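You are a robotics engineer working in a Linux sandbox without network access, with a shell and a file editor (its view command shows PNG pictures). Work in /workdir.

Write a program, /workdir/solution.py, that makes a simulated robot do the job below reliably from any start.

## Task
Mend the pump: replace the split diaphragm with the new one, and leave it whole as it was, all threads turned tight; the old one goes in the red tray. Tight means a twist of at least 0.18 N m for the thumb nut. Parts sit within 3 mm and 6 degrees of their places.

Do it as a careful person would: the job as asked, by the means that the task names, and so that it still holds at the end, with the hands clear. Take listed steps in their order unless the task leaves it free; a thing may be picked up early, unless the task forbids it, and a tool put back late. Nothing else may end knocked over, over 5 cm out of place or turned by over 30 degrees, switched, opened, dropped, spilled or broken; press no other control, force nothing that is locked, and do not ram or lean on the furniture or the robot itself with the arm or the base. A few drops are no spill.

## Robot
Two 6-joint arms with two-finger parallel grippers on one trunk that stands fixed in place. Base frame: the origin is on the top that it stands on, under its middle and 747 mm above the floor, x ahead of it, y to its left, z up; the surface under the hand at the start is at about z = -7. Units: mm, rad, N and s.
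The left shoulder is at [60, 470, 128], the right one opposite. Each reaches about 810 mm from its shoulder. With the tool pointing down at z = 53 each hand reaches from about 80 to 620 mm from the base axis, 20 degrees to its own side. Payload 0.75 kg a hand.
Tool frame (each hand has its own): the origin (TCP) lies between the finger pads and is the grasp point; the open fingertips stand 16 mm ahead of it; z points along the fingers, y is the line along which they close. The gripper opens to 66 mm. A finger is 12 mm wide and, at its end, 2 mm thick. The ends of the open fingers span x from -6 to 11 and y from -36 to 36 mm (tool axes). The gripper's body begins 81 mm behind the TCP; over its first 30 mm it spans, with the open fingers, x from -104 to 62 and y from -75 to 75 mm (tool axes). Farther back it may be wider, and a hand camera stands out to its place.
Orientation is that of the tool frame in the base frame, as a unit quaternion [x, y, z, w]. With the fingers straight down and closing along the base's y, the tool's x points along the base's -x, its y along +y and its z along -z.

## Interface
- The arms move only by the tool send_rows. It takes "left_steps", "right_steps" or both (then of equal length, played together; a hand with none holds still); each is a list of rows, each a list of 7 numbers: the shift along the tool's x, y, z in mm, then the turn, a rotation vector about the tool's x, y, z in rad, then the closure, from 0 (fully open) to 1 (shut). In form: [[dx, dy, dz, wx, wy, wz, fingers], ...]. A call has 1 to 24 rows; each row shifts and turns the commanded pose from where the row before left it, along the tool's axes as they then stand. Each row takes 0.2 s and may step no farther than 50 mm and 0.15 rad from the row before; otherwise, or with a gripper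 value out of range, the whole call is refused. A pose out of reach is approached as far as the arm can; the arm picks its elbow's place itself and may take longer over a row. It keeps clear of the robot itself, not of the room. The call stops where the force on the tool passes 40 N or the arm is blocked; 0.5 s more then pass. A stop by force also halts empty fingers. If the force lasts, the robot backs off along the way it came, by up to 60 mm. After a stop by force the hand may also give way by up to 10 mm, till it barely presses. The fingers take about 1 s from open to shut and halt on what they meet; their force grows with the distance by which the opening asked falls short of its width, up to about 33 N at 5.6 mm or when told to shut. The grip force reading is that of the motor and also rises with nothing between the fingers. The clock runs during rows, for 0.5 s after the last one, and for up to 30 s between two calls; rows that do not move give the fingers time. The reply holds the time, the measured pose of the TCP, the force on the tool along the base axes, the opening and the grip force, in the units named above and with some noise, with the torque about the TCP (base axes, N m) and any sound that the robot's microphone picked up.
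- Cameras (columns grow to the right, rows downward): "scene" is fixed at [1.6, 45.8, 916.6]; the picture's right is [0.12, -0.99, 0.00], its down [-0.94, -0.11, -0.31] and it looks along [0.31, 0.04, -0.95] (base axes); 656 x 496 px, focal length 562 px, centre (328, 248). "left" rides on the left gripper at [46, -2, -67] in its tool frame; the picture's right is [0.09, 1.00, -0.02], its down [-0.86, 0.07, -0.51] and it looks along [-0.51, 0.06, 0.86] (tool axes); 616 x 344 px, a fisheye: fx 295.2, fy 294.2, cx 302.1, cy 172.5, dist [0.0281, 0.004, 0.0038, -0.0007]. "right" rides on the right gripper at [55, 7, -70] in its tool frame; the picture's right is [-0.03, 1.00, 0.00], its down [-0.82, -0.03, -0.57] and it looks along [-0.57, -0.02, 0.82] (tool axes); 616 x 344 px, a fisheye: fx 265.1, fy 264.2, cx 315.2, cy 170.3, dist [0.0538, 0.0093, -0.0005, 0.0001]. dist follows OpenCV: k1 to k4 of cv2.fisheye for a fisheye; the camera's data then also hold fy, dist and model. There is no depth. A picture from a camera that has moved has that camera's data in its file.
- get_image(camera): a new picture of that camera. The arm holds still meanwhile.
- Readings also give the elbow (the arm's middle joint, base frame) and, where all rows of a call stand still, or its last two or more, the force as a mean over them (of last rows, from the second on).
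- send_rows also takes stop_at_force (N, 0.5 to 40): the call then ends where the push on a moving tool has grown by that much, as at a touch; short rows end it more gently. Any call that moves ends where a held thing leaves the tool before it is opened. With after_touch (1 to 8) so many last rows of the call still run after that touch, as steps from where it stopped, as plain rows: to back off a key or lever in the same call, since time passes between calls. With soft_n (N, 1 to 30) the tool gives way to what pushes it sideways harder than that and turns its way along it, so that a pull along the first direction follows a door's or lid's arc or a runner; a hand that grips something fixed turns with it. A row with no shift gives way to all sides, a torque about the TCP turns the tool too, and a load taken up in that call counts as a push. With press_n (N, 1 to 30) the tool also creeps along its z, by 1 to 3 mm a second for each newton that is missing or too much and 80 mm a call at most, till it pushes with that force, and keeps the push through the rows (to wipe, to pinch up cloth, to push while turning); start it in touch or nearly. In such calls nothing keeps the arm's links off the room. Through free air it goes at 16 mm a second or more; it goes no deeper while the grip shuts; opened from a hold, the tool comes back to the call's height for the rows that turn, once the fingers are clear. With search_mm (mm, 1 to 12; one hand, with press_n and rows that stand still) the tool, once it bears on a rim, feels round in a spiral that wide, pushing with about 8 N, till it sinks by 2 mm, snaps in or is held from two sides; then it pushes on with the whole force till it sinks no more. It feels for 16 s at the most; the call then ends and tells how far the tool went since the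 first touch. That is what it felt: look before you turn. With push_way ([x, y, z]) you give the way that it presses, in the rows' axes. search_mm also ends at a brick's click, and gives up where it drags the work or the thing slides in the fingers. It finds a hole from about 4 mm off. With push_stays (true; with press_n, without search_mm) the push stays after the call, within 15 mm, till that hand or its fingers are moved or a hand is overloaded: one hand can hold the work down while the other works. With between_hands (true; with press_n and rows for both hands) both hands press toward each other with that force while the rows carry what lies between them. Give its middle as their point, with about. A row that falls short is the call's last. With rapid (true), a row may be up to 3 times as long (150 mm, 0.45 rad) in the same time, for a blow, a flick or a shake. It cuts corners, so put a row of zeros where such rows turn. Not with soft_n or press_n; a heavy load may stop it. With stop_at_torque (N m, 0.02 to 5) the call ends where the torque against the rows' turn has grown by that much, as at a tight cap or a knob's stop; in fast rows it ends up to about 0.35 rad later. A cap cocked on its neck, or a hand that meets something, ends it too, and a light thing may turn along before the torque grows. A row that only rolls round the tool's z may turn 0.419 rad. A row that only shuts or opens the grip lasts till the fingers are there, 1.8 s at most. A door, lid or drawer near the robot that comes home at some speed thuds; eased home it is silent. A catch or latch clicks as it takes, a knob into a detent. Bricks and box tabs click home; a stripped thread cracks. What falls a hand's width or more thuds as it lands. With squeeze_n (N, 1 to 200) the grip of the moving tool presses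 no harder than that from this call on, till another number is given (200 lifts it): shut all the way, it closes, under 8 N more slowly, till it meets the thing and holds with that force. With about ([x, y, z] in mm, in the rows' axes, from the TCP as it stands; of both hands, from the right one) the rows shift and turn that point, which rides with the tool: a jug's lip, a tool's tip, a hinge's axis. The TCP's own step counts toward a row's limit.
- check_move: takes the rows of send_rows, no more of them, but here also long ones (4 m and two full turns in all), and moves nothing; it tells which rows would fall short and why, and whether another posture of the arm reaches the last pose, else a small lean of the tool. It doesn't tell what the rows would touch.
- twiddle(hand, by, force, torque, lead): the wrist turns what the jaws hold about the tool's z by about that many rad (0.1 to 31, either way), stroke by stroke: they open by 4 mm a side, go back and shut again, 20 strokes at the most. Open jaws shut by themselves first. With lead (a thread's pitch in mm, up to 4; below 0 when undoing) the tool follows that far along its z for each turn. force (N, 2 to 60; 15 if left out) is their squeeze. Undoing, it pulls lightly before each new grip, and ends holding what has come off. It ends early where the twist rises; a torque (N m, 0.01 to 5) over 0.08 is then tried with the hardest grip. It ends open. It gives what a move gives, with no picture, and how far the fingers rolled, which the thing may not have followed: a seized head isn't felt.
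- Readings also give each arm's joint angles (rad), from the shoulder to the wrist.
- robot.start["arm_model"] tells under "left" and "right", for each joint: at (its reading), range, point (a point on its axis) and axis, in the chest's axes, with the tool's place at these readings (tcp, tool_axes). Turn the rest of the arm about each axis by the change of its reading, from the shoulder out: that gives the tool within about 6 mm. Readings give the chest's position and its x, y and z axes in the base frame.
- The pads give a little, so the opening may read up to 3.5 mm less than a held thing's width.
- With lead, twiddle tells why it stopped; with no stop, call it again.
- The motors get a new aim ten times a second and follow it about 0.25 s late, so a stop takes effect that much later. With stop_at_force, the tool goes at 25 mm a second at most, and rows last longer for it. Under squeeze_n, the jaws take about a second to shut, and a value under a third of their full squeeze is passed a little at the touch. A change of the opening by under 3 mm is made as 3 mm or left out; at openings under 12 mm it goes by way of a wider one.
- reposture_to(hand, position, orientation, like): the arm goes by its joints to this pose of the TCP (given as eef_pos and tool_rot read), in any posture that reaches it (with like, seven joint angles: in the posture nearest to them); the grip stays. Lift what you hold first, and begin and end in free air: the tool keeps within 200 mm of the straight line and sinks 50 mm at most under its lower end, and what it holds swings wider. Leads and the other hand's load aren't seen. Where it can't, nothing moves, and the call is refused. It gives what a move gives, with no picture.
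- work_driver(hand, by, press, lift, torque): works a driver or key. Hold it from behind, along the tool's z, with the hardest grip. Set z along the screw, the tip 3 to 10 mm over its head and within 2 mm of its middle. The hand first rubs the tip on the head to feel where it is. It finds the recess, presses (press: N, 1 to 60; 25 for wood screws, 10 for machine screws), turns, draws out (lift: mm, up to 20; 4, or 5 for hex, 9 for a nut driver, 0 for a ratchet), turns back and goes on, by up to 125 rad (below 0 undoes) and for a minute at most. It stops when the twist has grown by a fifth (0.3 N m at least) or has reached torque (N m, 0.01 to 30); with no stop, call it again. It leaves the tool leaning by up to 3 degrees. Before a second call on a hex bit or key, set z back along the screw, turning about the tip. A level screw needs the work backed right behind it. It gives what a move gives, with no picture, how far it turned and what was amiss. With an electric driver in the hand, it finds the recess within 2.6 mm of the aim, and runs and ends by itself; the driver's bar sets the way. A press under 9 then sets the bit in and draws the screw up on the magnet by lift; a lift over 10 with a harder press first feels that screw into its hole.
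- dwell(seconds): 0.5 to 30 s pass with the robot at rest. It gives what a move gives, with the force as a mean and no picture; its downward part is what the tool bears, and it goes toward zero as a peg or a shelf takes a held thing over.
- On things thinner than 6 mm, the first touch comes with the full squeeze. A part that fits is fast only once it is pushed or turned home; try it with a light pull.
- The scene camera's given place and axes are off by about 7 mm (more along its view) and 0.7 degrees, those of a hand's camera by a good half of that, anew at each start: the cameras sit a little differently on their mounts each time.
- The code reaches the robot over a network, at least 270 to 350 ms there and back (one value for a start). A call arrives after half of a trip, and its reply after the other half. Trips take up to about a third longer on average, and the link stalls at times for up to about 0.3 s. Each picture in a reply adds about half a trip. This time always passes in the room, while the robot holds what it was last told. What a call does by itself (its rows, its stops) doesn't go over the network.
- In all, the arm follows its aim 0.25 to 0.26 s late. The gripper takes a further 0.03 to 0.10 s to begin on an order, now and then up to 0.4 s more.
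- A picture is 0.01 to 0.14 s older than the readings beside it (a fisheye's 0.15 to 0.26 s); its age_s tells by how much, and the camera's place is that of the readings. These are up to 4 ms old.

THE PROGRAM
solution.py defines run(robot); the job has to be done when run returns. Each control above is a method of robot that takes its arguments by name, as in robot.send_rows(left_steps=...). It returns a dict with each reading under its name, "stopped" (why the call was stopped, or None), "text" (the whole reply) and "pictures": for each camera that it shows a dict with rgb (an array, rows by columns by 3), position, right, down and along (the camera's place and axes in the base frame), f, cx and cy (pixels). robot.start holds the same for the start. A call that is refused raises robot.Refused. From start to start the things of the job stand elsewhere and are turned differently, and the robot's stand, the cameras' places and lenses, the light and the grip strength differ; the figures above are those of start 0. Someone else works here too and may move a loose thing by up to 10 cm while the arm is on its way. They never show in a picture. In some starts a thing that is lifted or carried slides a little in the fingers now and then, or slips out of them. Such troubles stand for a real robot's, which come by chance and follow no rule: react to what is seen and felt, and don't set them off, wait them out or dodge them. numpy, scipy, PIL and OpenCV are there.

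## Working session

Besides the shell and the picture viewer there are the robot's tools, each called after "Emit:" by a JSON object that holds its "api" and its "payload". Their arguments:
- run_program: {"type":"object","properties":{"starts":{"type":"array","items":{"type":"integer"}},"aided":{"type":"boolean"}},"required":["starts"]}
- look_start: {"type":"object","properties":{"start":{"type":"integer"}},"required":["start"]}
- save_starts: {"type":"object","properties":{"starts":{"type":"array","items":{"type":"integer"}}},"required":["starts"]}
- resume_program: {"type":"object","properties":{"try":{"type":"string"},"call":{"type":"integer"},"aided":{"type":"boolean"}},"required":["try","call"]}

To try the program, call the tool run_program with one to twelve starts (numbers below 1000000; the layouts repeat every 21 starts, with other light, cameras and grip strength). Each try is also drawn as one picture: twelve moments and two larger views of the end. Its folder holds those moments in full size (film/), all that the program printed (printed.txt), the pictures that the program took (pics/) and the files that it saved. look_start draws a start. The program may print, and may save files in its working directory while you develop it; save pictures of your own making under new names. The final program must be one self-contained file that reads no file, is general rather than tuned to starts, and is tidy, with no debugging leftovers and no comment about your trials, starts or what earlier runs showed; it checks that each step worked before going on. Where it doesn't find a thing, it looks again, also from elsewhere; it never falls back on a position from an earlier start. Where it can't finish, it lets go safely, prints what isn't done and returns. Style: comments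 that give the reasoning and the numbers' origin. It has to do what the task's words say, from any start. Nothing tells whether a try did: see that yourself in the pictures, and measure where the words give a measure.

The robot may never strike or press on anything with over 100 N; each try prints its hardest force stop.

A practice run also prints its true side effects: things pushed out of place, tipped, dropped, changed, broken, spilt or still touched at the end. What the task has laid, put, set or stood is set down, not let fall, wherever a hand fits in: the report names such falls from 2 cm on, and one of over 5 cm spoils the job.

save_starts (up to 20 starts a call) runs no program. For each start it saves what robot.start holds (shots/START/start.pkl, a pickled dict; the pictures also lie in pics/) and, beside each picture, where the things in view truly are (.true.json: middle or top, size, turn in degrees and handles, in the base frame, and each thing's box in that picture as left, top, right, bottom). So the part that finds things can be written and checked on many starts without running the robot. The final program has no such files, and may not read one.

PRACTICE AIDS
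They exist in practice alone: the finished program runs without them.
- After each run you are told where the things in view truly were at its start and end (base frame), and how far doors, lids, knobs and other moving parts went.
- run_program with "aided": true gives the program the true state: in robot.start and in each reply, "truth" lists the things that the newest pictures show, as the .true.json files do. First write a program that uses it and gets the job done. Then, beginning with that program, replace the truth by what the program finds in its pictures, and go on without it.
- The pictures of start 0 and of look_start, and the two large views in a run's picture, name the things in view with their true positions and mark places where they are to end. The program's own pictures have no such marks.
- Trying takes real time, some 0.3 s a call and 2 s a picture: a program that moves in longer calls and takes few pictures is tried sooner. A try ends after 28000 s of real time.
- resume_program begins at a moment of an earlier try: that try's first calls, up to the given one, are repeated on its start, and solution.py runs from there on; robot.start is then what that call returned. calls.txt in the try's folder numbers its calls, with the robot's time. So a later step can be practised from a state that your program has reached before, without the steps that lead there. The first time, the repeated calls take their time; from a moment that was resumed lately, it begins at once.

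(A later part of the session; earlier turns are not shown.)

```bash
cd /workdir && cat src/30_parts.py src/40_world.py
```

```text
# ---------------------------------------------------------------- the things, in mm at size 1
# Measured from hand-camera pictures. The pump's x runs from its nozzle to its coil.

STUD_X, STUD_TOP, DECK, ROOF = 68.0, 72.0, 12.0, 61.0
PITCH, THREAD = 1.0, 5.2           # of the studs: rise per turn, and the length that a nut engages
STUDS = {"near nut": -STUD_X, "far nut": STUD_X}

COVER = Shape([box(-80, 80, -28.6, 28.6, 0, 49, "cover"), box(-75.5, 75.5, -29, 29, 5.5, 42.5, "wood")]
              + [disc(x, 0, 3.7, 48.9, 49.05, "black") for x in STUDS.values()]
              + [box(x - 1.25, x + 1.25, -18, 18, 49, 49.4, "vent") for x in range(-36, 37, 8)], 3.0)
NUT = Shape([disc(0, 0, 12.4, 0, 13, "brass"), disc(0, 0, 3.3, 12.9, 13.05, "hole")])
CHASSIS = Shape([box(37.7, 60.1, -9.3, 9.3, DECK, 48.9, "copper"), box(40, 57.7, -19.85, 19.85, DECK, 46, "iron"),
                 box(-24.9, 6.6, -15.75, 15.75, DECK, 22, "blue"), disc(-9, 0, 11, 22, 27.8, "blue"),
                 disc(-13.5, 0, 3, 27.7, 28, "white"), disc(-4.5, 0, 3, 27.7, 28, "white"),
                 box(-79, 79, -29, 29, 4, DECK, "cream"), box(-92, -79, -3, 3, 5, 11, "blue", False),
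                 disc(-45, 0, 6.4, DECK, 34, "cream"), disc(-45, 0, 3.0, 34, 52.4, "steel")]
                + [disc(x, 0, 4.5, DECK, 56.1, "cream") for x in STUDS.values()]
                + [disc(x, 0, 2.7, 56.1, 71, "steel") for x in STUDS.values()], 2.5)
KEEPER = Shape([disc(0, 0, 8, 0, 13.5, "red")])
LEVER = Shape([box(29, 41.9, -7.9, 7.9, 0, 13.7, "cover"), box(-44.5, 29, -7.9, 7.9, 0, 8, "white"),
               disc(0, 0, 3.9, 7.9, 8.05, "hole"), disc(-36, 0, 3.9, 7.9, 8.05, "hole")])
OLD, NEW = (Shape([disc(0, 0, 14.4, 0, 10.4, paint), disc(0, 0, 2.9, 10.4, 22, paint)])
            for paint in ("worn", "rubber"))
TRAY = Shape([box(-55, 55, -45, 45, 0, 4, "red", False)]
             + [box(x - 3, x + 3, -47, 47, 0, 21, "red") for x in (-54, 54)]
             + [box(-57, 57, y - 3, y + 3, 0, 21, "red") for y in (-44, 44)], 4.0)
# The leaflet is an A3 sheet that leans back at 62 degrees from its foot; here a flight of steps.
LEAFLET = Shape([box(-215, 215, 0.53 * z, 195, 0, z + 30, "cream") for z in range(0, 270, 30)])
# The robot's pole, which leans back, and each arm's base plate and shoulder, in the base frame.
STAND = Shape([disc(0, 0, 52, 0, 60, "iron"), disc(0, 0, 38, 0, 115, "iron")]
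              + [disc(15 - 0.3 * z, 0, 32, z, z + 100, "iron") for z in range(100, 600, 100)]
              + [solid for y in (-470, 470) for solid in (box(-150, 165, y - 105, y + 105, 0, 15, "iron"),
                                                          disc(60, y, 80, 0, 170, "iron"))])


class Part(NamedTuple):
    shape: Shape
    seat: tuple                    # where its foot sits in the pump
    entry: float                   # the height of its foot when it meets what it goes over
    across: float                  # its width where it is gripped
    tips: float                    # how far above its foot the fingertips are then
    holes: tuple = (0,)            # where along its x it goes over pins; round parts have one

    @property
    def is_round(self):
        return len(self.holes) == 1


PARTS = {"old diaphragm": Part(OLD, (-9, 0, 22), 28.0, 28.8, 3.0),
         "new diaphragm": Part(NEW, (-9, 0, 22), 28.0, 5.8, 13.0),      # by the stem: its body squashes
         "lever": Part(LEVER, (-9, 0, 34), 52.4, 15.8, 2.0, (-36, 0)),
         "keeper": Part(KEEPER, (-45, 0, 42), 52.4, 16.0, 3.0),
         "cover": Part(COVER, (0, 0, DECK), STUD_TOP - 46.2, 58.0, 33.0, (-STUD_X, STUD_X)),
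         "pump": Part(CHASSIS, (0, 0, 0), 0.0, 58.0, DECK + 25.0, (-STUD_X, STUD_X)),   # by its cover
         **{name: Part(NUT, (x, 0, ROOF), STUD_TOP, 24.8, 3.0) for name, x in STUDS.items()}}

# Patches of colour by which each thing is first found.
MARKS = {name: part.shape.solids[[0, 2, 3] if name == "lever" else [0]] for name, part in PARTS.items()}
MARKS.update({"pump": CHASSIS.solids[:3], "tray": [box(-55, 55, -45, 45, 0, 14, "red")],
              "leaflet": [box(x - 40, x + 40, 23, 41, 20, 61, "cover") for x in (-152, 48, 150)]})

# One finger's outline in the tool frame, y counted outward from the gripping face.
FINGER = np.array([(-19.1, 4.83, -31.8), (-1.6, 0, 16.1), (8.3, 0, 16.1), (8.3, 1.8, 16.1),
                   (15.85, 18.4, -21.8)])
FINGER_ROOT = np.array([(23, 23, -30), (23, 90, -30), (-24, 90, -66), (-26, 6, -60)])
TIP = 16.0
# The hand as balls (x, y, z, radius) in the tool frame, for keeping clear of things.
FINGER_BALLS = np.array([(0.5, 2, 12.5, 3.5), (6, 2, 12.5, 3.5), (-1.5, 4, 4, 4.5), (6.5, 4, 4, 4.5),
                         (-4, 7, -7, 6), (7.5, 7, -7, 6), (-8, 11, -21, 9), (8, 11, -21, 9),
                         (-15, 15, -43, 14), (15, 15, -43, 14)])
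BODY_BALLS = np.array([(x, y, -77, 19) for x in (-6, 14) for y in (-62, -38, -13, 13, 38, 62)]
                      + [(-6, 0, -110, 36), (-52, 0, -122, 22), (-73, 0, -115, 30), (-96, 0, -108, 28),
                         (0, 0, -155, 32), (0, 0, -200, 36)])
FOREARM = np.array([(back, 34) for back in range(45, 300, 45)])     # from the wrist back; radius


# ---------------------------------------------------------------- what the robot knows

MOVED = 130.0                      # someone may move a thing by 100 mm; the rest is for doubt


class Failed(Exception):
    """A step can't be done."""


class Thing(NamedTuple):
    shape: Shape
    scaled: bool                   # whether it shares the pump's size
    parent: str
    anchor: np.ndarray


class World:
    """A Kalman filter over the arms' calibration, the parts' size and every thing's pose.

    A thing's pose is parent * anchor * small unknown step; the parent is the table, the pump or
    a hand. Pictures update it through the edges of the shapes.
    """

    def __init__(self):
        self.x, self.doubt, self.where = np.zeros(0), np.zeros((0, 0)), {}
        self.things, self.arms, self.lost = {}, {}, set()
        self.reset("table", [6.0], -5.0)                 # the top's height, known to about 1 cm
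        self.reset("size", [0.05], 1.0)                  # all pump parts share one size
        self.scene_error = np.zeros(2)                   # the shift that sets that camera right

    def remember(self):
        return self.x.copy(), self.doubt.copy(), dict(self.things)

    def recall(self, memory):
        self.x, self.doubt, self.things = (item.copy() for item in memory)

    def reset(self, name, sigma, value=0.0):
        if name not in self.where:
            n = len(sigma)
            self.where[name] = slice(len(self.x), len(self.x) + n)
            self.x, self.doubt = np.pad(self.x, (0, n)), np.pad(self.doubt, (0, n))
        s = self.where[name]
        self.doubt[s], self.doubt[:, s] = 0, 0
        self.x[s], self.doubt[s, s] = value, np.diag(np.square(sigma))

    def __getitem__(self, name):
        return self.x[self.where[name]]

    @property
    def size(self):
        return self["size"][0]

    @property
    def table(self):
        return self["table"][0]

    def loosen(self, name, shift=0.0, lift=0.0, tilt=0.0, turn=0.0):
        """Admits that a thing may have moved, along and about its own axes."""
        s = self.where[name]
        sigma = np.r_[np.broadcast_to(shift, 2), lift, np.broadcast_to(tilt, 2), turn]
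        self.doubt[s, s] += np.diag(sigma ** 2)

    def add(self, name, shape, parent, anchor, scaled=True, **doubt):
        self.things[name] = Thing(shape, scaled, parent, anchor)
        self.put(name, parent, anchor, **doubt)

    def put(self, name, parent, anchor, **doubt):
        self.things[name] = self.things[name]._replace(parent=parent, anchor=anchor)
        self.reset(name, np.zeros(6))
        self.loosen(name, **doubt)

    def hand_to(self, name, parent, **doubt):
        """Leaves a thing where it is, but lets it ride with another parent from now on."""
        anchor = inv(self.pose(parent)) @ self.pose(name)
        if parent == "pump":
            anchor[:3, 3] /= self.size
        self.put(name, parent, anchor, **doubt)

    def on(self, parent):
        """All that rides with a parent, directly or not."""
        names = [name for name, thing in self.things.items() if thing.parent == parent]
        return names + [rider for name in names for rider in self.on(name)]

    def scale(self, name):
        return self.size if self.things[name].scaled else 1.0

    def pose(self, name):
        if name == "table":
            return frame(np.eye(3), [0, 0, self.table])
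        if name in self.arms:
            return self.arms[name].pose
        thing = self.things[name]
        anchor = thing.anchor
        if thing.parent == "pump":
            anchor = frame(anchor[:3, :3], anchor[:3, 3] * self.size)
        return self.pose(thing.parent) @ anchor @ from_six(self[name])

    def camera(self, picture):
        if picture.name == "scene":
            return at(*self.scene_error) @ picture.read
        arm = self.arms[picture.name]
        return arm.corrected(picture.q, picture.read @ inv(arm.stated_mount)) @ arm.mount

    def in_view(self, picture, name):
        return self.things[name].shape, inv(self.camera(picture)) @ self.pose(name), self.scale(name)

    def _fit(self, picture, get_edges, get_transform, need, rounds):
        """One filter update from edges; kept only if the share `need` of them was found."""
        prior, active = self.x, np.flatnonzero(self.doubt.diagonal() > 0)
        root = np.zeros((len(prior), len(active)))
        root[active] = np.linalg.cholesky(self.doubt[np.ix_(active, active)] + 1e-14 * np.eye(len(active)))
        white, share = None, 0.0
        for _ in range(rounds):
            edges, around, T = get_edges(), self.x, get_transform()
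            if edges["known"].sum() < 10:
                share = 0.0
                break
            X, points = carry(T, edges["point"]), np.c_[edges["point"], np.ones(len(edges["uv"]))]
            lens = np.stack([picture.project(X + step) - edges["uv"] for step in 0.01 * np.eye(3)], -1) * 100
            change = np.zeros((3, 4, len(prior)))
            for i in active:
                self.x = around + 1e-5 * (np.arange(len(prior)) == i)
                change[..., i] = (get_transform() - T)[:3] * 1e5
            flow = lens @ np.einsum("ijk,nj->nik", change @ root, points)
            _, strength, modes = np.linalg.svd(flow.reshape(-1, len(active)), full_matrices=False)
            modes = modes[:7][strength[:7] > 1e-3].T     # a pose and a size: seven ways to move
            flow = flow @ modes
            start = None if white is None else modes.T @ white
            if start is not None:
                edges["uv"] = edges["uv"] - flow @ start
            u, left, _, support = align(picture, edges, flow, start)
            white = modes @ u
            self.x = prior + root @ white
            share = float(np.mean(support[edges["known"]] > 0.3))
            picture.fits.pop() if start is not None else 0  #DEV
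            picture.fits.append(dict(edges, uv=edges["uv"] + flow @ u, sup=support, u=u))  #DEV
            if np.abs(flow @ (u if start is None else u - start)).max() < 2.5:
                break
        if share < need or white is None:
            self.x = prior
        else:
            gain = root @ modes
            self.doubt = self.doubt - gain @ (np.eye(len(u)) - left) @ gain.T
        return share

    def see(self, picture, name, need=0.35):
        """Updates what is known from one thing's edges; returns the share of them found."""
        names = list(self.things)

        def edges():
            scene = [self.in_view(picture, other) for other in names]
            return visible_edges(picture, scene, names.index(name), self.hidden_by_arms(picture))

        def transform():
            _, T, size = self.in_view(picture, name)
            return T * [size, size, size, 1]

        share = self._fit(picture, edges, transform, need, 3)
        log("see", picture, name, share)  #DEV
        return share

    def see_whole(self, picture, name):
        """As see, but a closed pump is seen by its cover, after its nuts: the vents look all alike."""
        if "cover" not in self.on(name):
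            return self.see(picture, name)
        for nut in STUDS:
            if nut in self.on(name):
                self.see(picture, nut, 0.5)
        return self.see(picture, "cover")

    def see_fingers(self, picture):
        """Finds the camera's true place on the hand from the outline of the fingers."""
        arm = self.arms[picture.name]
        ends = np.array([(FINGER[k:k + 2] + [0, arm.width / 2, 0]) * [1, side, 1]
                         for side in (-1, 1) for k in (0, 1, 3)])
        ends[:3] = ends[:3, ::-1].copy()                 # so that all normals point outward
        t = np.linspace(0.1, 0.9, 16)[None, :, None]
        points = (ends[:, :1] + t * (ends[:, 1:] - ends[:, :1])).reshape(-1, 3)
        tangents = np.repeat(unit(ends[:, 1] - ends[:, 0]), 16, 0)

        def edges():
            uv, ahead = (picture.project(carry(inv(arm.mount), p)) for p in (points, points + tangents))
            return {"point": points, "uv": uv, "normal": unit((ahead - uv)[:, ::-1] * [1, -1]),
                    "contrast": np.tile([1.0, 0, 0], (len(uv), 1)), "known": np.ones(len(uv), bool),
                    "number": np.arange(len(uv)) // 16}

        share = self._fit(picture, edges, lambda: inv(arm.mount), 0.85, 3)
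        log("see", picture, "fingers", share)  #DEV
        return share >= 0.85

    def hidden_by_arms(self, picture):
        mask = np.zeros(picture.size[::-1], np.uint8)
        if picture.name in self.arms:
            arm = self.arms[picture.name]
            corners = np.vstack([FINGER, FINGER_ROOT]) + [0, arm.width / 2, 0]
            rim = np.vstack([np.linspace(corners[i - 1], c, 8) for i, c in enumerate(corners)])
            for side in (-1, 1):
                uv = picture.project(carry(inv(arm.mount), rim * [1, side, 1]))
                cv2.fillPoly(mask, [np.round(uv).astype(np.int32)], 1)
            mask = cv2.dilate(mask, np.ones((7, 7), np.uint8))
        picture.mask = mask  #DEV
        balls = np.vstack([arm.balls(arm.q)[0] for side, arm in self.arms.items() if side != picture.name])
        centres = carry(inv(self.camera(picture)), balls[:, :3])

        def hidden(uv, X):
            part = np.clip(X @ centres.T / (X * X).sum(1)[:, None], 0, 1)
            behind_arm = np.linalg.norm(part[..., None] * X[:, None] - centres, axis=2) < balls[:, 3]
            return (sample(mask, uv[None])[0] > 0) | behind_arm.any(1)

        return hidden

    def distance(self, points, names):
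        """How far each point is from the nearest of some things."""
        gaps = np.full(len(points), np.inf)
        for name in names:
            local = carry(inv(self.pose(name)), points) / self.scale(name)
            gaps = np.minimum(gaps, self.things[name].shape.distance(local) * self.scale(name))
        return gaps

    def room(self, balls, ignore=()):
        """The least gap between each set of balls and the table with all that stands on it."""
        flat = balls.reshape(-1, 4)
        gaps = np.minimum(flat[:, 2] - self.table, self.distance(flat[:, :3], set(self.on("table")) - set(ignore)))
        return (gaps - flat[:, 3]).reshape(balls.shape[:2]).min(1)

    def in_pump(self, name):
        """Where a part's foot is in the pump, at size 1."""
        return (inv(self.pose("pump")) @ self.pose(name))[:3, 3] / self.size

    def candidates(self, picture, name, centre, radius):
        """Where its colours suggest that a thing lies on the table."""
        marks, turns = MARKS[name], np.radians(np.arange(-180, 180, 4))
        if name == "cover" or "cover" in self.on(name):
            turns = turns[abs(turns) < np.pi / 2]        # it looks the same either way round
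            if name == "pump":
                marks = [box(-80, 80, -29, 29, DECK, ROOF, "cover")] + [
                    disc(x, 0, 12.4, ROOF, ROOF + 13, "brass") for nut, x in STUDS.items() if nut in self.on(name)]
        elif name in ("tray", "leaflet"):
            turns = turns[abs(turns) < (np.pi / 2 if name == "tray" else 0.7)]
        elif PARTS[name].is_round:
            turns = np.zeros(1)
        plan = Plan(self, picture, [name] + self.on(name))
        return plan.search(marks, heading(self.pose(name)) + turns, centre, radius)

    def lay(self, name, T, shift):
        """Takes a thing to lie on the table at T, give or take shift."""
        spare = name == "new diaphragm"                  # it may lie on its board, which is 8 mm thick
        turn = 0 if name in PARTS and PARTS[name].is_round else min(0.07, 0.02 * shift)
        self.put(name, "table", at(*T[:2, 3], 3 * spare, heading(T)), shift=shift, turn=turn,
                 lift=5 if spare else 0.5 * (name != "pump"))

    def recognise(self, picture, name, near=None, shift=4.0, enough=0.55):
        """Finds a thing that lies on the table: where it was, close by, or where it has been put."""
        before, was = self.remember(), self.pose(name)

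        def guesses():
            yield from (None, was)
            yield from self.candidates(picture, name, (was if near is None else near)[:2, 3], MOVED)

        best, kept = 0.35, before
        for rank, guess in enumerate(guesses()):
            if guess is not None:
                self.lay(name, guess, shift)
            share = self.see_whole(picture, name) - 0.04 * min(rank, 1)
            if share > best:
                best, kept = share, self.remember()
            self.recall(before)
            if best > enough:
                break
        self.recall(kept)
        return kept is not before
```

```bash
cd /workdir && cat src/45_search.py src/50_arm.py
```

```text
# ---------------------------------------------------------------- finding things by their colours

CELL = 2.0                                                  # mm, of maps of the table


def grid(low, high):
    return np.stack(np.meshgrid(*(np.arange(a, b, CELL) for a, b in zip(low, high)), indexing="ij"), -1)


GROUND = grid((-40, -420), (620, 660))                      # all that the hands can reach


def tint_of(rgb):
    """Brightness and colour relative to the table's."""
    return np.log((rgb + DARK) / (np.array(PAINT["table"]) + DARK)) @ OPPONENT.T


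class Plan:
    """A picture laid out as a map of the table, less what the arms and known things hide."""

    def __init__(self, world, picture, ignore=()):
        self.world, self.picture, self.view = world, picture, inv(world.camera(picture))
        uv = np.stack(np.meshgrid(*(np.arange(1.5, n, 4) for n in picture.size)), -1)
        pixels = uv.reshape(-1, 2)
        rays = picture.rays(pixels)
        depth = trace([world.in_view(picture, name) for name in world.things if name not in ignore], rays)[0]
        depth = np.minimum(depth, 3000) * (picture.inside(pixels) & ~world.hidden_by_arms(picture)(pixels, 2000 * rays))
        self.depth = cv2.resize(depth.reshape(uv.shape[:2]).astype(np.float32), tuple(picture.size),
                                interpolation=cv2.INTER_NEAREST)
        # Most of the ground between the arms is bare table, which gives the light's colour.
        colours, seen = self.flat(picture.rgb, GROUND)
        seen &= (GROUND[..., 0] < 450) & (abs(GROUND[..., 1] - 80) < 420)
        colours = colours[seen] if seen.any() else picture.rgb.reshape(-1, 3)
        table = np.median(colours[colours.sum(1) >= np.percentile(colours.sum(1), 25)], 0) + 1
        self.tint = tint_of(cv2.GaussianBlur(picture.rgb, (0, 0), 0.8) * PAINT["table"] / table).astype(np.float32)

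    def flat(self, image, places, height=0.0):
        """An image's values at places so high over the table, and whether the camera sees them."""
        X = carry(self.view, np.dstack([places, np.full(places.shape[:2], self.world.table + height)]))
        uv = np.clip(self.picture.project(X), -9, 999)
        return sample(image, uv), sample(self.depth, uv) > np.linalg.norm(X, axis=2) + 12

    def evidence(self, mark, places):
        """Two maps: how much each place looks like a mark's paint, and how little like its surroundings."""
        tint, seen = self.flat(self.tint, places, mark[6])
        wanted = tint_of(COLOURS[int(mark[7])])
        weights = np.array([0.5 if np.hypot(*wanted[1:]) > 0.3 else 1.0, 1, 1])   # a colour outlasts glare
        along = np.maximum(tint * weights @ unit(wanted * weights), 0)
        purity = along / (np.linalg.norm(tint * weights, axis=2) + 1e-6)
        like = np.minimum(along / np.linalg.norm(wanted * weights) / 0.8, 1) * purity ** 4
        gaudy = np.clip(np.linalg.norm(tint[..., 1:], axis=2) - 0.6, 0, 0.5)       # dark folds of a cloth
        return like * seen, np.where(seen, np.maximum(like, gaudy), 0.5)

    def search(self, marks, headings, centre, radius):
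        """The likeliest poses for a thing: each mark's paint inside it, and none in a ring round it."""
        cells = int(max(np.hypot(abs(m[1]) + m[3], abs(m[2]) + m[4]) + 45 for m in marks) / CELL)
        places = grid(*np.clip([np.add(centre, way * (radius + CELL * cells)) for way in (-1, 1)],
                               GROUND[0, 0], GROUND[-1, -1]))
        around = CELL * np.mgrid[-cells:cells + 1, -cells:cells + 1, :1].reshape(3, -1).T
        scores = np.zeros((len(headings),) + places.shape[:2], np.float32)
        for mark in marks:
            like, unlike = np.float32(self.evidence(mark, places))
            side = 3 + 0.5 * (mark[6] - mark[5])             # seen at a slant, its side shows too
            for score, yaw in zip(scores, headings):
                out = Shape([[*mark[:5], -999, 999, 0, 0]]).distance(carry(at(yaw=-yaw), around))
                for image, area in ((like, out < 0), (-unlike, (out > side) & (out < side + 6))):
                    score += cv2.filter2D(image, -1, area.reshape(2 * cells + 1, -1) / area.sum()) / len(marks)
        best = scores.max(0) * (np.linalg.norm(places - centre, axis=2) < radius)
        for _ in range(3):
            cell = np.unravel_index(best.argmax(), best.shape)
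            if best[cell] < 0.2:
                return
            yaw = headings[scores[:, cell[0], cell[1]].argmax()]
            log("search", best[cell], places[cell], np.degrees(yaw))  #DEV
            yield at(*places[cell], 0, yaw)
            best[np.linalg.norm(places - places[cell], axis=2) < 25] = 0

    def cluttered(self):
        """Where the ground is seen not to be bare table, and where it is seen at all."""
        tint, seen = self.flat(self.tint, GROUND)
        return seen & ((np.linalg.norm(tint[..., 1:], axis=2) > 0.22) | (tint[..., 0] < -0.7)), seen

# ---------------------------------------------------------------- the arms

JOINTS = [0, 1, 3, 4, 5, 6]        # the third of the seven readings is a fixed joint
# Half of the band within which friction holds each joint while its aim moves (rad).
STICK = np.array([0.0025, 0.001, 0.007, 0.0025, 0.004, 0.0025])
SHOULDER = np.eye(6)[1]
STIFFNESS = np.array([43, 265, 227, 78, 37, 10.4])      # N m per rad
RUN_UP = np.array([-0.012, -0.02, -0.025, 0, 0, -0.025])   # each about twice that joint's jump
MIDDLING = np.array([0, 0.2, 1.7, 0, 1.27, 0])              # fingers down, 44 cm out
WIDEST = 66.0


def pointing(yaw, lean=0.0):
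    """Tool axes for fingers down and the camera looking along yaw; lean swings the tips that way."""
    return rot([0, 0, yaw]) @ rot([0, -lean, 0]) @ np.diag([-1.0, 1.0, -1.0])


def leaning(way, lean, roll):
    """Tool axes with the tips swung toward the heading `way`, then rolled about themselves."""
    return pointing(way, lean) @ rot([0, 0, -roll])


def gaps_between(some, others):
    """The least gap between each of some sets of balls and each of the others."""
    flat = others.reshape(-1, 4)
    return np.array([((cdist(balls[:, :3], flat[:, :3]) - balls[:, 3:]).min(0) - flat[:, 3])
                     .reshape(len(others), -1).min(1) for balls in some])


class Arm:
    """One arm. Poses are true ones: the readings corrected by the world's calibration."""

    def __init__(self, robot, world, side):
        self.robot, self.world, self.side = robot, world, side
        start, model = robot.start, robot.start["arm_model"][side]
        chest = np.array(start["chest position"])
        self.zero, self.limits = np.array(model["at"])[JOINTS], np.array(model["range"])[JOINTS]
        self.pivots, self.axes = np.array(model["point"])[JOINTS] + chest, unit(np.array(model["axis"])[JOINTS])
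        spins = [np.cross(np.eye(3), axis) for axis in self.axes]
        self.twists = np.array([np.pad(np.c_[K, -K @ p], ((0, 1), (0, 0))) for K, p in zip(spins, self.pivots)])
        self.home = frame(Rotation.from_matrix(np.transpose(model["tool_axes"])).as_matrix(),
                          np.array(model["tcp"]) + chest)
        self.rolling = np.eye(6)[5] * np.sign(self.axes[5, 2])
        self.take(start)
        self.stated_mount = inv(self.read) @ Picture(start, side).read
        self.closure, self.heard, self._correction = 0.0, "", (None, None)
        self.forget_aim()
        world.arms[side] = self
        # The readings err by an offset in each joint, larger in the wrist, and a shift of the foot.
        world.reset(side + " joints", [0.012, 0.012, 0.012, 0.04, 0.04, 0.045, 5, 5, 4])
        world.reset(side + " mount", [4, 4, 5, 0.005, 0.005, 0.005])
        self.shake()

    @property
    def other(self):
        return self.world.arms["right" if self.side == "left" else "left"]

    @property
    def load(self):
        return next(iter(self.world.on(self.side)), None)

    def shake(self):
        """What the calibration leaves unexplained is new after every move."""
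        self.world.reset(self.side + " play", [0.25, 0.25, 0.3, 0.002, 0.002, 0.002])

    def take(self, reply):
        side = self.side
        self.read = frame(Rotation.from_quat(reply[side + "_tool_rot"]).as_matrix(), reply[side + "_eef_pos"])
        coarse = np.array(reply[side + "_joint angles"])[JOINTS]
        # The position is read more finely than the joints, so it sharpens their angles.
        T, J = self.chain(coarse)
        self.q = coarse + J[:3].T @ np.linalg.solve(J[:3] @ J[:3].T + 3e3 * np.eye(3), self.read[:3, 3] - T[:3, 3])
        self.width = reply[side + "_grip_width"]
        self.force = np.array(reply[side + "_contact_force"])  #DEV
        self.twist = reply[side + "_wrist_torque"][2]

    def chain(self, q):
        """The tool's pose and Jacobian at joint angles q, or at each of a stack of them."""
        angle = (q - self.zero)[..., None, None]
        turns = np.eye(4) + np.sin(angle) * self.twists + (1 - np.cos(angle)) * (self.twists @ self.twists)
        for i in range(1, 6):
            turns[..., i, :, :] = turns[..., i - 1, :, :] @ turns[..., i, :, :]
        T = turns[..., 5, :, :] @ self.home
        axes, pivots = (np.einsum("...ijk,ik->...ij", turns[..., :3, :3], v) for v in (self.axes, self.pivots))
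        levers = T[..., None, :3, 3] - pivots - turns[..., :3, 3]
        return T, np.concatenate([np.cross(axes, levers), axes], -1).swapaxes(-1, -2)

    def true_chain(self, q):
        errors = self.world[self.side + " joints"]
        T, J = self.chain(q + errors[:6])
        return at(*errors[6:]) @ T, J

    def corrected(self, q, read):
        """Where the tool truly is when the joints read q and the tool's pose reads `read`."""
        key = self.world[self.side + " joints"].tobytes() + q.tobytes()
        if self._correction[0] != key:
            self._correction = key, self.true_chain(q)[0] @ inv(self.chain(q)[0])
        return self._correction[1] @ read @ from_six(self.world[self.side + " play"])

    @property
    def pose(self):
        return self.corrected(self.q, self.read)

    @property
    def mount(self):
        return self.stated_mount @ from_six(self.world[self.side + " mount"])

    def balls(self, q, width=None):
        """The hand and forearm at a stack of joint readings, as balls in the base frame."""
        T, J = self.true_chain(np.atleast_2d(q))
        finger = FINGER_BALLS + [0, (self.width if width is None else width) / 2, 0, 0]
        hand = np.vstack([finger, finger * [1, -1, 1, 1], [*carry(self.stated_mount, [0, 0, -10]), 15], BODY_BALLS])
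        places = carry(T, hand[:, :3])
        places = np.hstack([places, places[:, -1:] + FOREARM[:, :1] * J[:, None, 3:, 3]])
        return np.dstack([places, np.broadcast_to(np.r_[hand[:, 3], FOREARM[:, 1]], places.shape[:2])])

    def solve(self, poses, near=None):
        """The joint readings at which the tool truly is at each pose, and which are in reach."""
        errors = self.world[self.side + " joints"]
        poses = at(*-errors[6:]) @ np.reshape(poses, (-1, 4, 4))
        if near is None:                                  # a middling posture, swung round to the pose
            near = np.tile(MIDDLING, (len(poses), 1))
            near[:, 0] = self.bearing(poses[:, :3, 3]) * np.sign(self.axes[0, 2])
            rest = self.chain(near)[0].swapaxes(1, 2)[:, :2, :3] @ poses[:, :3, :2]
            near[:, 5] = np.arctan2(rest[:, 0, 1] - rest[:, 1, 0], rest[:, 0, 0] + rest[:, 1, 1]) * self.rolling[5]
        q = np.atleast_2d(near) + errors[:6]
        for _ in range(14):
            now, J = self.chain(q)
            miss = np.c_[(poses - now)[:, :3, 3], np.cross(now[:, :3, :3], poses[:, :3, :3], axis=1).sum(2) / 2]
            step = np.linalg.solve(J + 1e-9 * np.eye(6), miss[..., None])[..., 0]
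            longest = np.abs(step).max(1)
            q = q + step / np.maximum(1, longest / 0.4)[:, None]
            if longest.max() < 1e-4:
                break
        q = wrap(q - errors[:6])
        # A nearly straight elbow or wrist makes the arm hard to aim, so those are kept bent.
        margin = np.array([0.05, 0.05, 0.25, 0.05, 0.05, 0.03])
        fits = np.all((q > self.limits[:, 0] + margin) & (q < self.limits[:, 1] - margin), 1)
        return q, fits & (longest < 1e-3) & (abs(q[:, 3]) < 1.3) & (q[:, 4] > 0.3)

    def joints_for(self, T, near=None):
        q, ok = self.solve(T, near)
        if not ok[0]:
            raise Failed("a pose is out of reach")
        return q[0]

    def bearing(self, point):
        """The heading from the shoulder to a point."""
        return np.arctan2(point[..., 1] - self.pivots[0, 1], point[..., 0] - self.pivots[0, 0])

    def radius(self, point):
        """How far out from the shoulder a point is."""
        return np.linalg.norm(point[..., :2] - self.pivots[0, :2], axis=-1)

    def look(self):
        picture = Picture(self.robot.get_image(camera=self.side), self.side)
        picture.q, self.read = self.q, picture.read @ inv(self.stated_mount)
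        log("picture", picture)  #DEV
        return picture

    def slack(self, q):
        """Half of the band within which friction holds each joint; the shoulder's grows with reach."""
        return STICK + 4e-5 * self.radius(self.chain(q)[0][:3, 3]) * SHOULDER

    def lead(self, q, edge):
        """How far the aims must be ahead of q; edge is where in its band each joint is (-1 to 1)."""
        return self.bias + (edge - SHOULDER) * self.slack(q)

    def forget_aim(self):
        """The robot has set the commanded pose to the measured one."""
        self.aim, self.bias, self.pressing = self.q.copy(), 0.01 * SHOULDER, False
        self.edge = SHOULDER - self.bias / self.slack(self.q)

    def send(self, aims, **options):
        """Plays joint aims, one row for each, or more where a row can't be that long."""
        rows, last = [], self.chain(self.aim)[0]
        for aim in aims:
            T = self.chain(aim)[0]
            step = to_six(inv(last) @ T)
            n = int(max(np.linalg.norm(step[:3]) / 49, np.linalg.norm(step[3:]) / 0.148)) + 1
            rows += [np.r_[rot(step[3:] * i / n).T @ step[:3], step[3:]] / n for i in range(n)]
            last = T
        return self.send_rows(rows, aims[-1], **options)

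    def send_rows(self, rows, aim, **options):
        """Plays rows. A stop that was not asked for, or the loss of the load, fails the step."""
        for i in range(0, len(rows), 24):
            steps = {self.side + "_steps": [np.r_[row, self.closure].round(6).tolist() for row in rows[i:i + 24]]}
            if self.other.pressing:                       # rows of zeros keep its push alive
                steps[self.other.side + "_steps"] = [[0.0] * 6 + [self.other.closure]] * len(rows[i:i + 24])
            reply = self.robot.send_rows(**steps, **options)
            self.heard += " ".join(line for line in reply["text"].splitlines() if "heard" in line)
            self.take(reply)
            self.other.take(reply)
            self.shake()
            log("call", self, dict(steps, **options), reply)  #DEV
            if reply["stopped"]:
                break
        self.aim = np.array(aim)
        for arm in (self, self.other):
            if "now the measured one" in reply["text"] or not arm.pressing and (
                    arm is not self or np.abs(arm.aim - arm.q).max() > 0.25):
                arm.forget_aim()
        if self.load and self.closure == 1 and (self.width < 2 or "left the tool" in (reply["stopped"] or "")):
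            name, T = self.load, self.world.pose(self.load)
            self.world.put(name, "table", at(*T[:2, 3], 0, heading(T)))
            raise Failed(f"the {name} slipped out of the fingers")
        if reply["stopped"] and not options:
            raise Failed(f"the {self.side} arm was stopped: {reply['stopped']}")
        return reply

    def press(self, force):
        """Bears down with the fingertips. The aims are set off joint by joint, by torque over
        stiffness; an aim that merely lay lower would push a leaning hand sideways as hard."""
        T, J = self.chain(self.q)
        lever = J[2] + np.cross(J[3:].T, TIP * T[:3, 2])[:, 2]
        give = -force * lever / 1000 / STIFFNESS
        self.edge = np.clip(give / 0.005, -1, 1)
        aim = self.q + give + self.lead(self.q, self.edge)
        self.pressing = True
        reply = self.send(np.linspace(self.aim, aim, 5)[[1, 2, 3, 4, 4]])
        self.pressing &= force > 0
        return reply

    def play(self, path, learn=0.6):
        """Takes the joints along a path, leading each by its friction, and learns from the miss."""
        aims, first, last, edge = [], self.q, self.q, self.edge
        for q in path:
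            edge = np.where(abs(q - last) > 0.0004, np.sign(q - last), edge)
            aims.append(q + self.lead(q, edge))
            last = q
        # Left at the edge of its band a joint creeps on, so the aims ease off at the end.
        self.edge = np.clip(edge, -0.5, 0.5)
        reply = self.send(aims + [aims[-1], last + self.lead(last, self.edge)])
        if learn:
            stuck = (abs(edge) == 1) & (abs(self.q - first) < 0.3 * abs(last - first))
            self.bias = self.bias + np.clip(learn * (last - self.q), -0.02, 0.02) + 0.001 * stuck * edge
        log("move", self, last)  #DEV
        return reply

    def route(self, poses, step):
        """Joint readings along a way through the poses that swings round the shoulder."""
        path, first = [self.q], self.pose
        for T in poses:
            ends, goal = np.array([first, T])[:, :3, 3], self.joints_for(T)
            n = int(max(np.linalg.norm(ends[1] - ends[0]) / step, np.abs(goal - path[-1])[3:].max() / 0.13)) + 1
            bearing, radius, z = np.linspace(*np.c_[self.bearing(ends), self.radius(ends), ends[:, 2]], n + 1)[1:].T
            between = np.linspace(path[-1], goal, n + 1)[1:]
            stops = self.true_chain(between)[0]
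            stops[:, :3, 3] = np.c_[self.pivots[0, :2] + radius[:, None] * np.c_[np.cos(bearing), np.sin(bearing)], z]
            exact, ok = self.solve(stops, between)
            path += [*np.where((ok & (abs(exact - between)[:, 5] < 1.5))[:, None], exact, between), goal]
            first = T
        return path[1:-1]                                 # each corner is there twice, so it isn't cut

    def move(self, *poses, step=25.0, **options):
        """A move through the poses; the end is right to within a millimetre or two."""
        return self.play(self.route(poses, step), **options)

    def downward(self, q):
        """The turn of the shoulder that lowers the tool by 1 mm."""
        return SHOULDER / -self.chain(q)[1][2, 1]

    def sink(self, depth):
        """Lowers the tool by the shoulder alone, so that no other joint jumps; returns how far it went."""
        height = self.pose[2, 3]
        self.play([self.q + part * depth * self.downward(self.q) for part in (0.3, 0.6, 1)], learn=0)
        return height - self.pose[2, 3]

    def touch_down(self, most):
        """Sinks until something bears the tool or its load."""
        gone = 0.0
        while gone < most:
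            step = self.sink(4.5)
            if step < 2:
                return True
            gone += step
        return False

    def settle(self, T, side=0.7, height=0.8, point=(0, 0, TIP), tries=8):
        """Nudges the joints until a point of the tool is where it would be with the tool at T."""
        for _ in range(tries):
            now = self.pose
            gap = carry(T, point) - carry(now, point)
            log("gap", gap)  #DEV
            if (np.hypot(*gap[:2]) < side and abs(gap[2]) < height
                    and np.linalg.norm(rotvec(T[:3, :3] @ now[:3, :3].T)) < 0.02):
                return True
            goal = self.joints_for(T, self.q)
            # The big joints can't make tiny steps, so the wrist makes up for what they would do.
            step, J = goal - self.q, self.chain(self.q)[1]
            J = J[:3] + np.cross(J[3:].T, now[:3, :3] @ point).T
            step[abs(step) < [0.004, 0, 0.005, 0, 0, 0.008]] = 0
            step[[1, 3, 4]] += np.linalg.solve(J[:, [1, 3, 4]], gap - J @ step)
            if abs(step[1] * J[2, 1]) < 0.7 * height:
                step[1] = 0
                step[3:5] += np.linalg.solve(J[:2, 3:5], (gap - J @ step)[:2])
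            step[3:5] *= abs(step[3:5]) > min(0.002, 0.9 * abs(step[3:5]).max())
            self.play([self.q + step])
        return False

    def is_at(self, goal, points, side):
        miss = np.subtract(*carry(self.chain(np.array([self.q, goal]))[0], points))
        log("gap", -miss.ravel())  #DEV
        return np.hypot(miss[:, 0], miss[:, 1]).max() < side and abs(miss[:, 2].mean()) < 1.3

    def home_in(self, goal, points, side, tries):
        """Brings the joints to goal more finely than nudges can. A joint at rest breaks loose with a
        jump worth 2 mm, so all take the same run-up from above, until its end has been learnt."""
        T, J = self.chain(goal)
        J = J[:3] + np.cross(J[3:].T, T[:3, :3] @ points.mean(0)).T
        away = RUN_UP.copy()
        away[3:5] = np.linalg.solve(J[:2, 3:5], -J[:2] @ away)
        for _ in range(tries):
            self.play([goal + part * away for part in (0.5, 1, 1, 0.65, 0.3, 0)], learn=0.4)
            if self.is_at(goal, points, side):
                break

    def roll(self, angle, speed=0.4, **options):
        """Turns the last joint alone; positive is anticlockwise seen from above."""
        n = int(abs(angle) / speed) + 1
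        return self.send_rows([[0, 0, 0, 0, 0, -angle / n]] * n, self.aim + angle * self.rolling, **options)

    def open(self, width=WIDEST):
        self.closure = float(np.clip(1 - width / WIDEST, 0, 1))
        return self.send_rows(np.zeros((2, 6)), self.aim)
```

```bash
cd /workdir && cat src/60_hand.py
```

```text
# ---------------------------------------------------------------- getting about and handling things

MARGIN = 12.0                      # kept from everything on the way: moves end up to 5 mm off
ALL_ROUND = np.radians(np.arange(-180, 180, 15))
PLAY = 16.0                        # how much wider than a part the fingers open


def turned(T, turns):
    return np.array([T @ at(yaw=turn) for turn in turns])


def swept(balls, poses, backs, rises):
    """Balls together with copies of them drawn back along the fingers, and raised."""
    shifts = [0 * poses[:, :3, 2]] + [-back * poses[:, :3, 2] for back in backs] + [[[0, 0, rise]] for rise in rises]
    return np.hstack([balls + np.pad(shift, ((0, 0), (0, 1)))[:, None] for shift in shifts])


class Hand(Arm):
    """An arm that keeps clear of things, looks for them, picks them up and sets them down."""

    calibrated = False

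    def rim(self):
        """Points all over the load, in the tool frame."""
        return np.vstack([carry(self.grip(name), self.world.things[name].shape.outline([0, 999, 0])[0][::7] * self.world.size)
                          for name in self.world.on(self.side)])

    def clearance(self, q, ignore=()):
        """The room round the hand and its load at each of a stack of joint readings."""
        balls = self.balls(q)
        if self.load:
            rim = carry(self.true_chain(q)[0], self.rim())
            balls = np.hstack([balls, np.pad(rim, ((0, 0), (0, 0), (0, 1)))])
        return np.minimum(self.world.room(balls, ignore), gaps_between(balls, self.other.balls(self.other.q))[:, 0])

    def room_to_work(self, poses, width, ignore):
        """For each working pose: its joints, its balls, and the room there and on the way in and out."""
        q, ok = self.solve(poses)
        ok &= self.solve(at(z=20) @ poses, q)[1]
        balls, room = self.balls(q, width), np.full(len(q), -np.inf)
        if ok.any():
            fingers, body = (swept(some, poses[ok], (15, 30, 50), (15, 30))
                             for some in np.split(balls[ok], [2 * len(FINGER_BALLS)], axis=1))
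            # The fingers work close to things, and what lies just under their tips is no obstacle.
            room[ok] = np.minimum(self.world.room(fingers + [0, 0, 5, 0], ignore), self.world.room(body) - 8)
        return q, balls, room

    def rate(self, poses, width, ignore):
        """How good each working pose is: enough room, upright, and the wrist not rolled far."""
        q, _, room = self.room_to_work(poses, width, ignore)
        return np.where(room > 1, np.minimum(room, 5) - 0.3 * q[:, 5] ** 2 - 40 * (1 + poses[:, 2, 2]), -np.inf)

    def within_reach(self, T):
        """T, with the tips swung outward as far as it takes for the arm to reach it."""
        axis = rot([0, 0, self.bearing(T[:3, 3])]) @ [0, -1, 0]
        poses = np.array([frame(rot(lean * axis) @ T[:3, :3], T[:3, 3]) for lean in np.arange(0, 0.9, 0.08)])
        return poses[self.solve(poses)[1].argmax()]

    def go(self, T, polite=False):
        """Travels to T, no higher than need be, so that a load that slips has not far to fall."""
        ends = self.pose, T
        enough = min(MARGIN, *self.clearance(np.array([self.q, self.joints_for(T)]))) - 1.5
        top = max(end[2, 3] for end in ends)
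        detours = [[]] + [[at(z=top + rise - end[2, 3]) @ end for end in ends if top + rise > end[2, 3]]
                          for rise in (0, 20, 45, 80)]
        # Near the other hand there is no room to turn, so it may have to step aside first.
        asides = [at(130 * np.cos(way), 130 * np.sin(way), rise) for rise in (30, 110) for way in np.arange(8) * np.pi / 4]
        detours += [[aside @ end for end in some] for aside in asides for some in (ends[:1], ends[1:], ends)]
        for via in detours:
            via = [self.within_reach(stop) for stop in via] + [T]
            q, ok = self.solve(via)
            if ok.all() and self.clearance(q).min() > enough:
                path = self.route(via, 25 if self.load else 40)
                if self.clearance(np.linspace([self.q] + path[:-1], path, 4)[1:].reshape(-1, 6)).min() > enough:
                    return self.play(path)
        if polite or self.other.pressing or self.other.is_resting:
            raise Failed(f"the {self.side} hand finds no clear way")
        self.other.go(self.other.resting, polite=True)
        return self.go(T, polite=True)

    @property
    def resting(self):
        """Off to the side and high up, where the arm hides nothing from the scene camera."""
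        side = np.sign(self.pivots[0, 1])
        return frame(pointing(0.5 * side), [260, 580 * side, 230])

    @property
    def is_resting(self):
        return np.linalg.norm((self.pose - self.resting)[:3, 3]) < 40

    def rest(self):
        if not self.is_resting:
            self.go(self.resting)

    def fold_away(self):
        """To rest while nothing is known of the room: in toward the shoulder first, then round."""
        goal = self.joints_for(self.resting)
        folded = np.r_[self.q[0], goal[1:]]
        self.play([*np.linspace(self.q, folded, 7)[1:], *np.linspace(folded, goal, 13)[1:]])

    def views(self, point, distances, slant=0.75):
        """Pictures of a point: from the handiest place, then each from a place unlike the others."""
        asides = (-0.9, 0.9) if self.load else (0,)       # a load hides the middle of the picture
        tools = [(leaning(self.bearing(point) + way, lean, roll), unit(np.array([-0.3, aside, 0.95])))
                 for way in np.radians(np.arange(0, 360, 45)) for lean in (0.1, 0.3, 0.55, 0.8)
                 for roll in np.arange(-np.pi, 3, np.pi / 8) for aside in asides]
        tools = [(R, R @ sight) for R, sight in tools if -(R @ sight)[2] > np.cos(slant)]
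        weights, been = np.array([0, 0, 0, 2.5, 2.5, 1]), []
        for distance in distances:
            poses = np.array([frame(R, point - R @ self.mount[:3, 3] - distance * sight) for R, sight in tools])
            q, ok = self.solve(poses)
            ok &= poses[:, 2, 3] > self.world.table + 95  # over what isn't known yet, such as a cloth
            if ok.any():
                ok[ok] = self.clearance(q[ok]) > 2 * MARGIN
            if ok.any():
                merit = -0.2 * abs(q - self.q)[:, 5] - 3 * (1 + poses[:, 2, 2])
                if been:
                    merit += np.minimum(cdist(q * weights, np.array(been) * weights).min(1), 1.5)
                self.go(poses[np.where(ok, merit, -np.inf).argmax()])
                been.append(self.q)
                yield self.look()

    def watch(self, name):
        """Looks at a thing, or at the pump if it is part of that; fails if it has been moved."""
        name = "pump" if name in self.world.on("pump") else name
        picture, was = self.look(), self.world.pose(name)
        if self.load:
            self.check_load(picture)
        if not self.world.recognise(picture, name):
            self.world.lost.add(name)
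            raise Failed(f"the {name} is not where it was")
        change = inv(was) @ self.world.pose(name)
        if np.hypot(*change[:2, 3]) > 20 or abs(heading(change)) > 0.2:
            raise Failed(f"the {name} has moved")
        return picture

    def grip(self, name):
        return inv(self.pose) @ self.world.pose(name)

    def opening_for(self, name):
        return min(WIDEST, PARTS[name].across * self.world.size + PLAY)

    def reach_for(self, name, grasp, width):
        """Comes in along the fingers to a pose given in a thing's frame, looking on the way."""
        def target(back):
            return self.within_reach(self.world.pose(name) @ grasp @ at(z=-back))

        self.open(width)
        self.go(target(70))
        self.watch(name)
        self.move(target(22), step=12)
        self.watch(name)
        self.move(target(0), step=6)
        self.settle(target(0), side=1.2)

    def pinch(self, name):
        self.open(0)
        if name in self.world.on("pump"):
            self.world.loosen("pump", shift=1.5, turn=0.015)
        # The pads give by up to 3.5 mm.
        if not -4.5 < self.width - PARTS[name].across * self.world.size < 3:
            raise Failed(f"the fingers have missed the {name}")

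    def take_hold(self, name, grasp):
        """Shuts on a part, and tells how it will sit in the hand: the pads centre and square it."""
        grip, planned = self.grip(name), inv(grasp)[:3, :3]
        if PARTS[name].is_round:                          # its y may as well be the line of the fingers
            spin = rot([0, 0, np.arctan2(-grasp[0, 1], grasp[1, 1])])
            grip[:3, :3], planned = grip[:3, :3] @ spin, planned @ spin
        self.pinch(name)
        return frame(rot(rotvec(grip[:3, :3] @ planned.T) * [0, 1, 0]) @ planned, grip[:3, 3] * [1, 0, 1])

    def lift(self, name, grip):
        """Draws what the fingers hold straight up, off its pins or its seat."""
        start, in_pump = self.pose, name in self.world.on("pump")
        for pull in (14, 22, 30):                         # the soft joints make about 1 N of each mm
            self.move(at(z=pull) @ start, step=3, learn=0)
            if self.pose[2, 3] - start[2, 3] > 9:
                break
        else:
            self.move(start, learn=0)
            raise Failed(f"the {name} does not come off")
        if self.width < 2:
            raise Failed(f"the fingers have slipped off the {name}")
        self.world.put(name, self.side, grip, shift=(1, 0.3), lift=0.5, tilt=0.01, turn=0.02 * (not PARTS[name].is_round))
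        if in_pump:
            self.world.loosen("pump", shift=1.5, turn=0.015)
        self.draw_clear()
        self.check_load(self.look())

    def draw_clear(self):
        """Rises with the load until that is above the table, and above the pump if it is over that."""
        foot = self.world.in_pump(self.load)
        over_pump = self.load != "pump" and abs(foot[0]) < 100 and abs(foot[1]) < 50
        height = self.world.table + (STUD_TOP * self.world.size + MARGIN if over_pump else 25)
        rise = height - self.world.pose(self.load)[2, 3]
        if rise > 0:
            self.move(self.within_reach(at(z=rise) @ self.pose), step=8)

    def check_load(self, picture):
        """Sees where the load is in the fingers: as before, or having slid between the pads."""
        world, name = self.world, self.load
        world.loosen(name, shift=(0.15, 0.03), lift=0.1)
        before = world.remember()
        firm, unmoved = world.see(picture, name), world.remember()
        if firm < 0.85:
            world.recall(before)
            world.loosen(name, shift=(3, 0.1), lift=3, tilt=(0, 0.12))
            if world.see(picture, name) < max(firm + 0.12, 0.45):
                world.recall(unmoved)

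    def back_off(self, distance=45):
        if self.pressing:
            self.press(0)
        self.move(self.within_reach(self.pose @ at(z=-distance)), step=10)

    def set_down(self, places):
        """Sets the load down at the first of some places that has room for it and for the hand."""
        name = self.load
        for spot in places:
            ways = turned(spot, [0] if name == "pump" else ALL_ROUND if PARTS[name].is_round else [0, np.pi])
            poses = ways @ inv(self.grip(name))
            rating = self.rate(poses, self.opening_for(name), ())
            gap = self.world.distance(carry(at(z=6) @ poses[0], self.rim()), self.world.on("table")).min()
            if rating.max() > -np.inf and gap > 4:
                place = ways[rating.argmax()]
                break
        else:
            raise Failed(f"there is no room to set the {name} down")
        self.go(self.within_reach(at(z=35) @ place @ inv(self.grip(name))))
        self.check_load(self.look())
        self.move(at(z=3) @ place @ inv(self.grip(name)), step=8)
        if not self.touch_down(14):
            raise Failed(f"the {name} meets no ground")
        self.press(0)
        self.world.lay(name, self.world.pose(name), 1.5)
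        self.open(self.opening_for(name))
        self.back_off()
        self.world.see_whole(self.look(), name)
```

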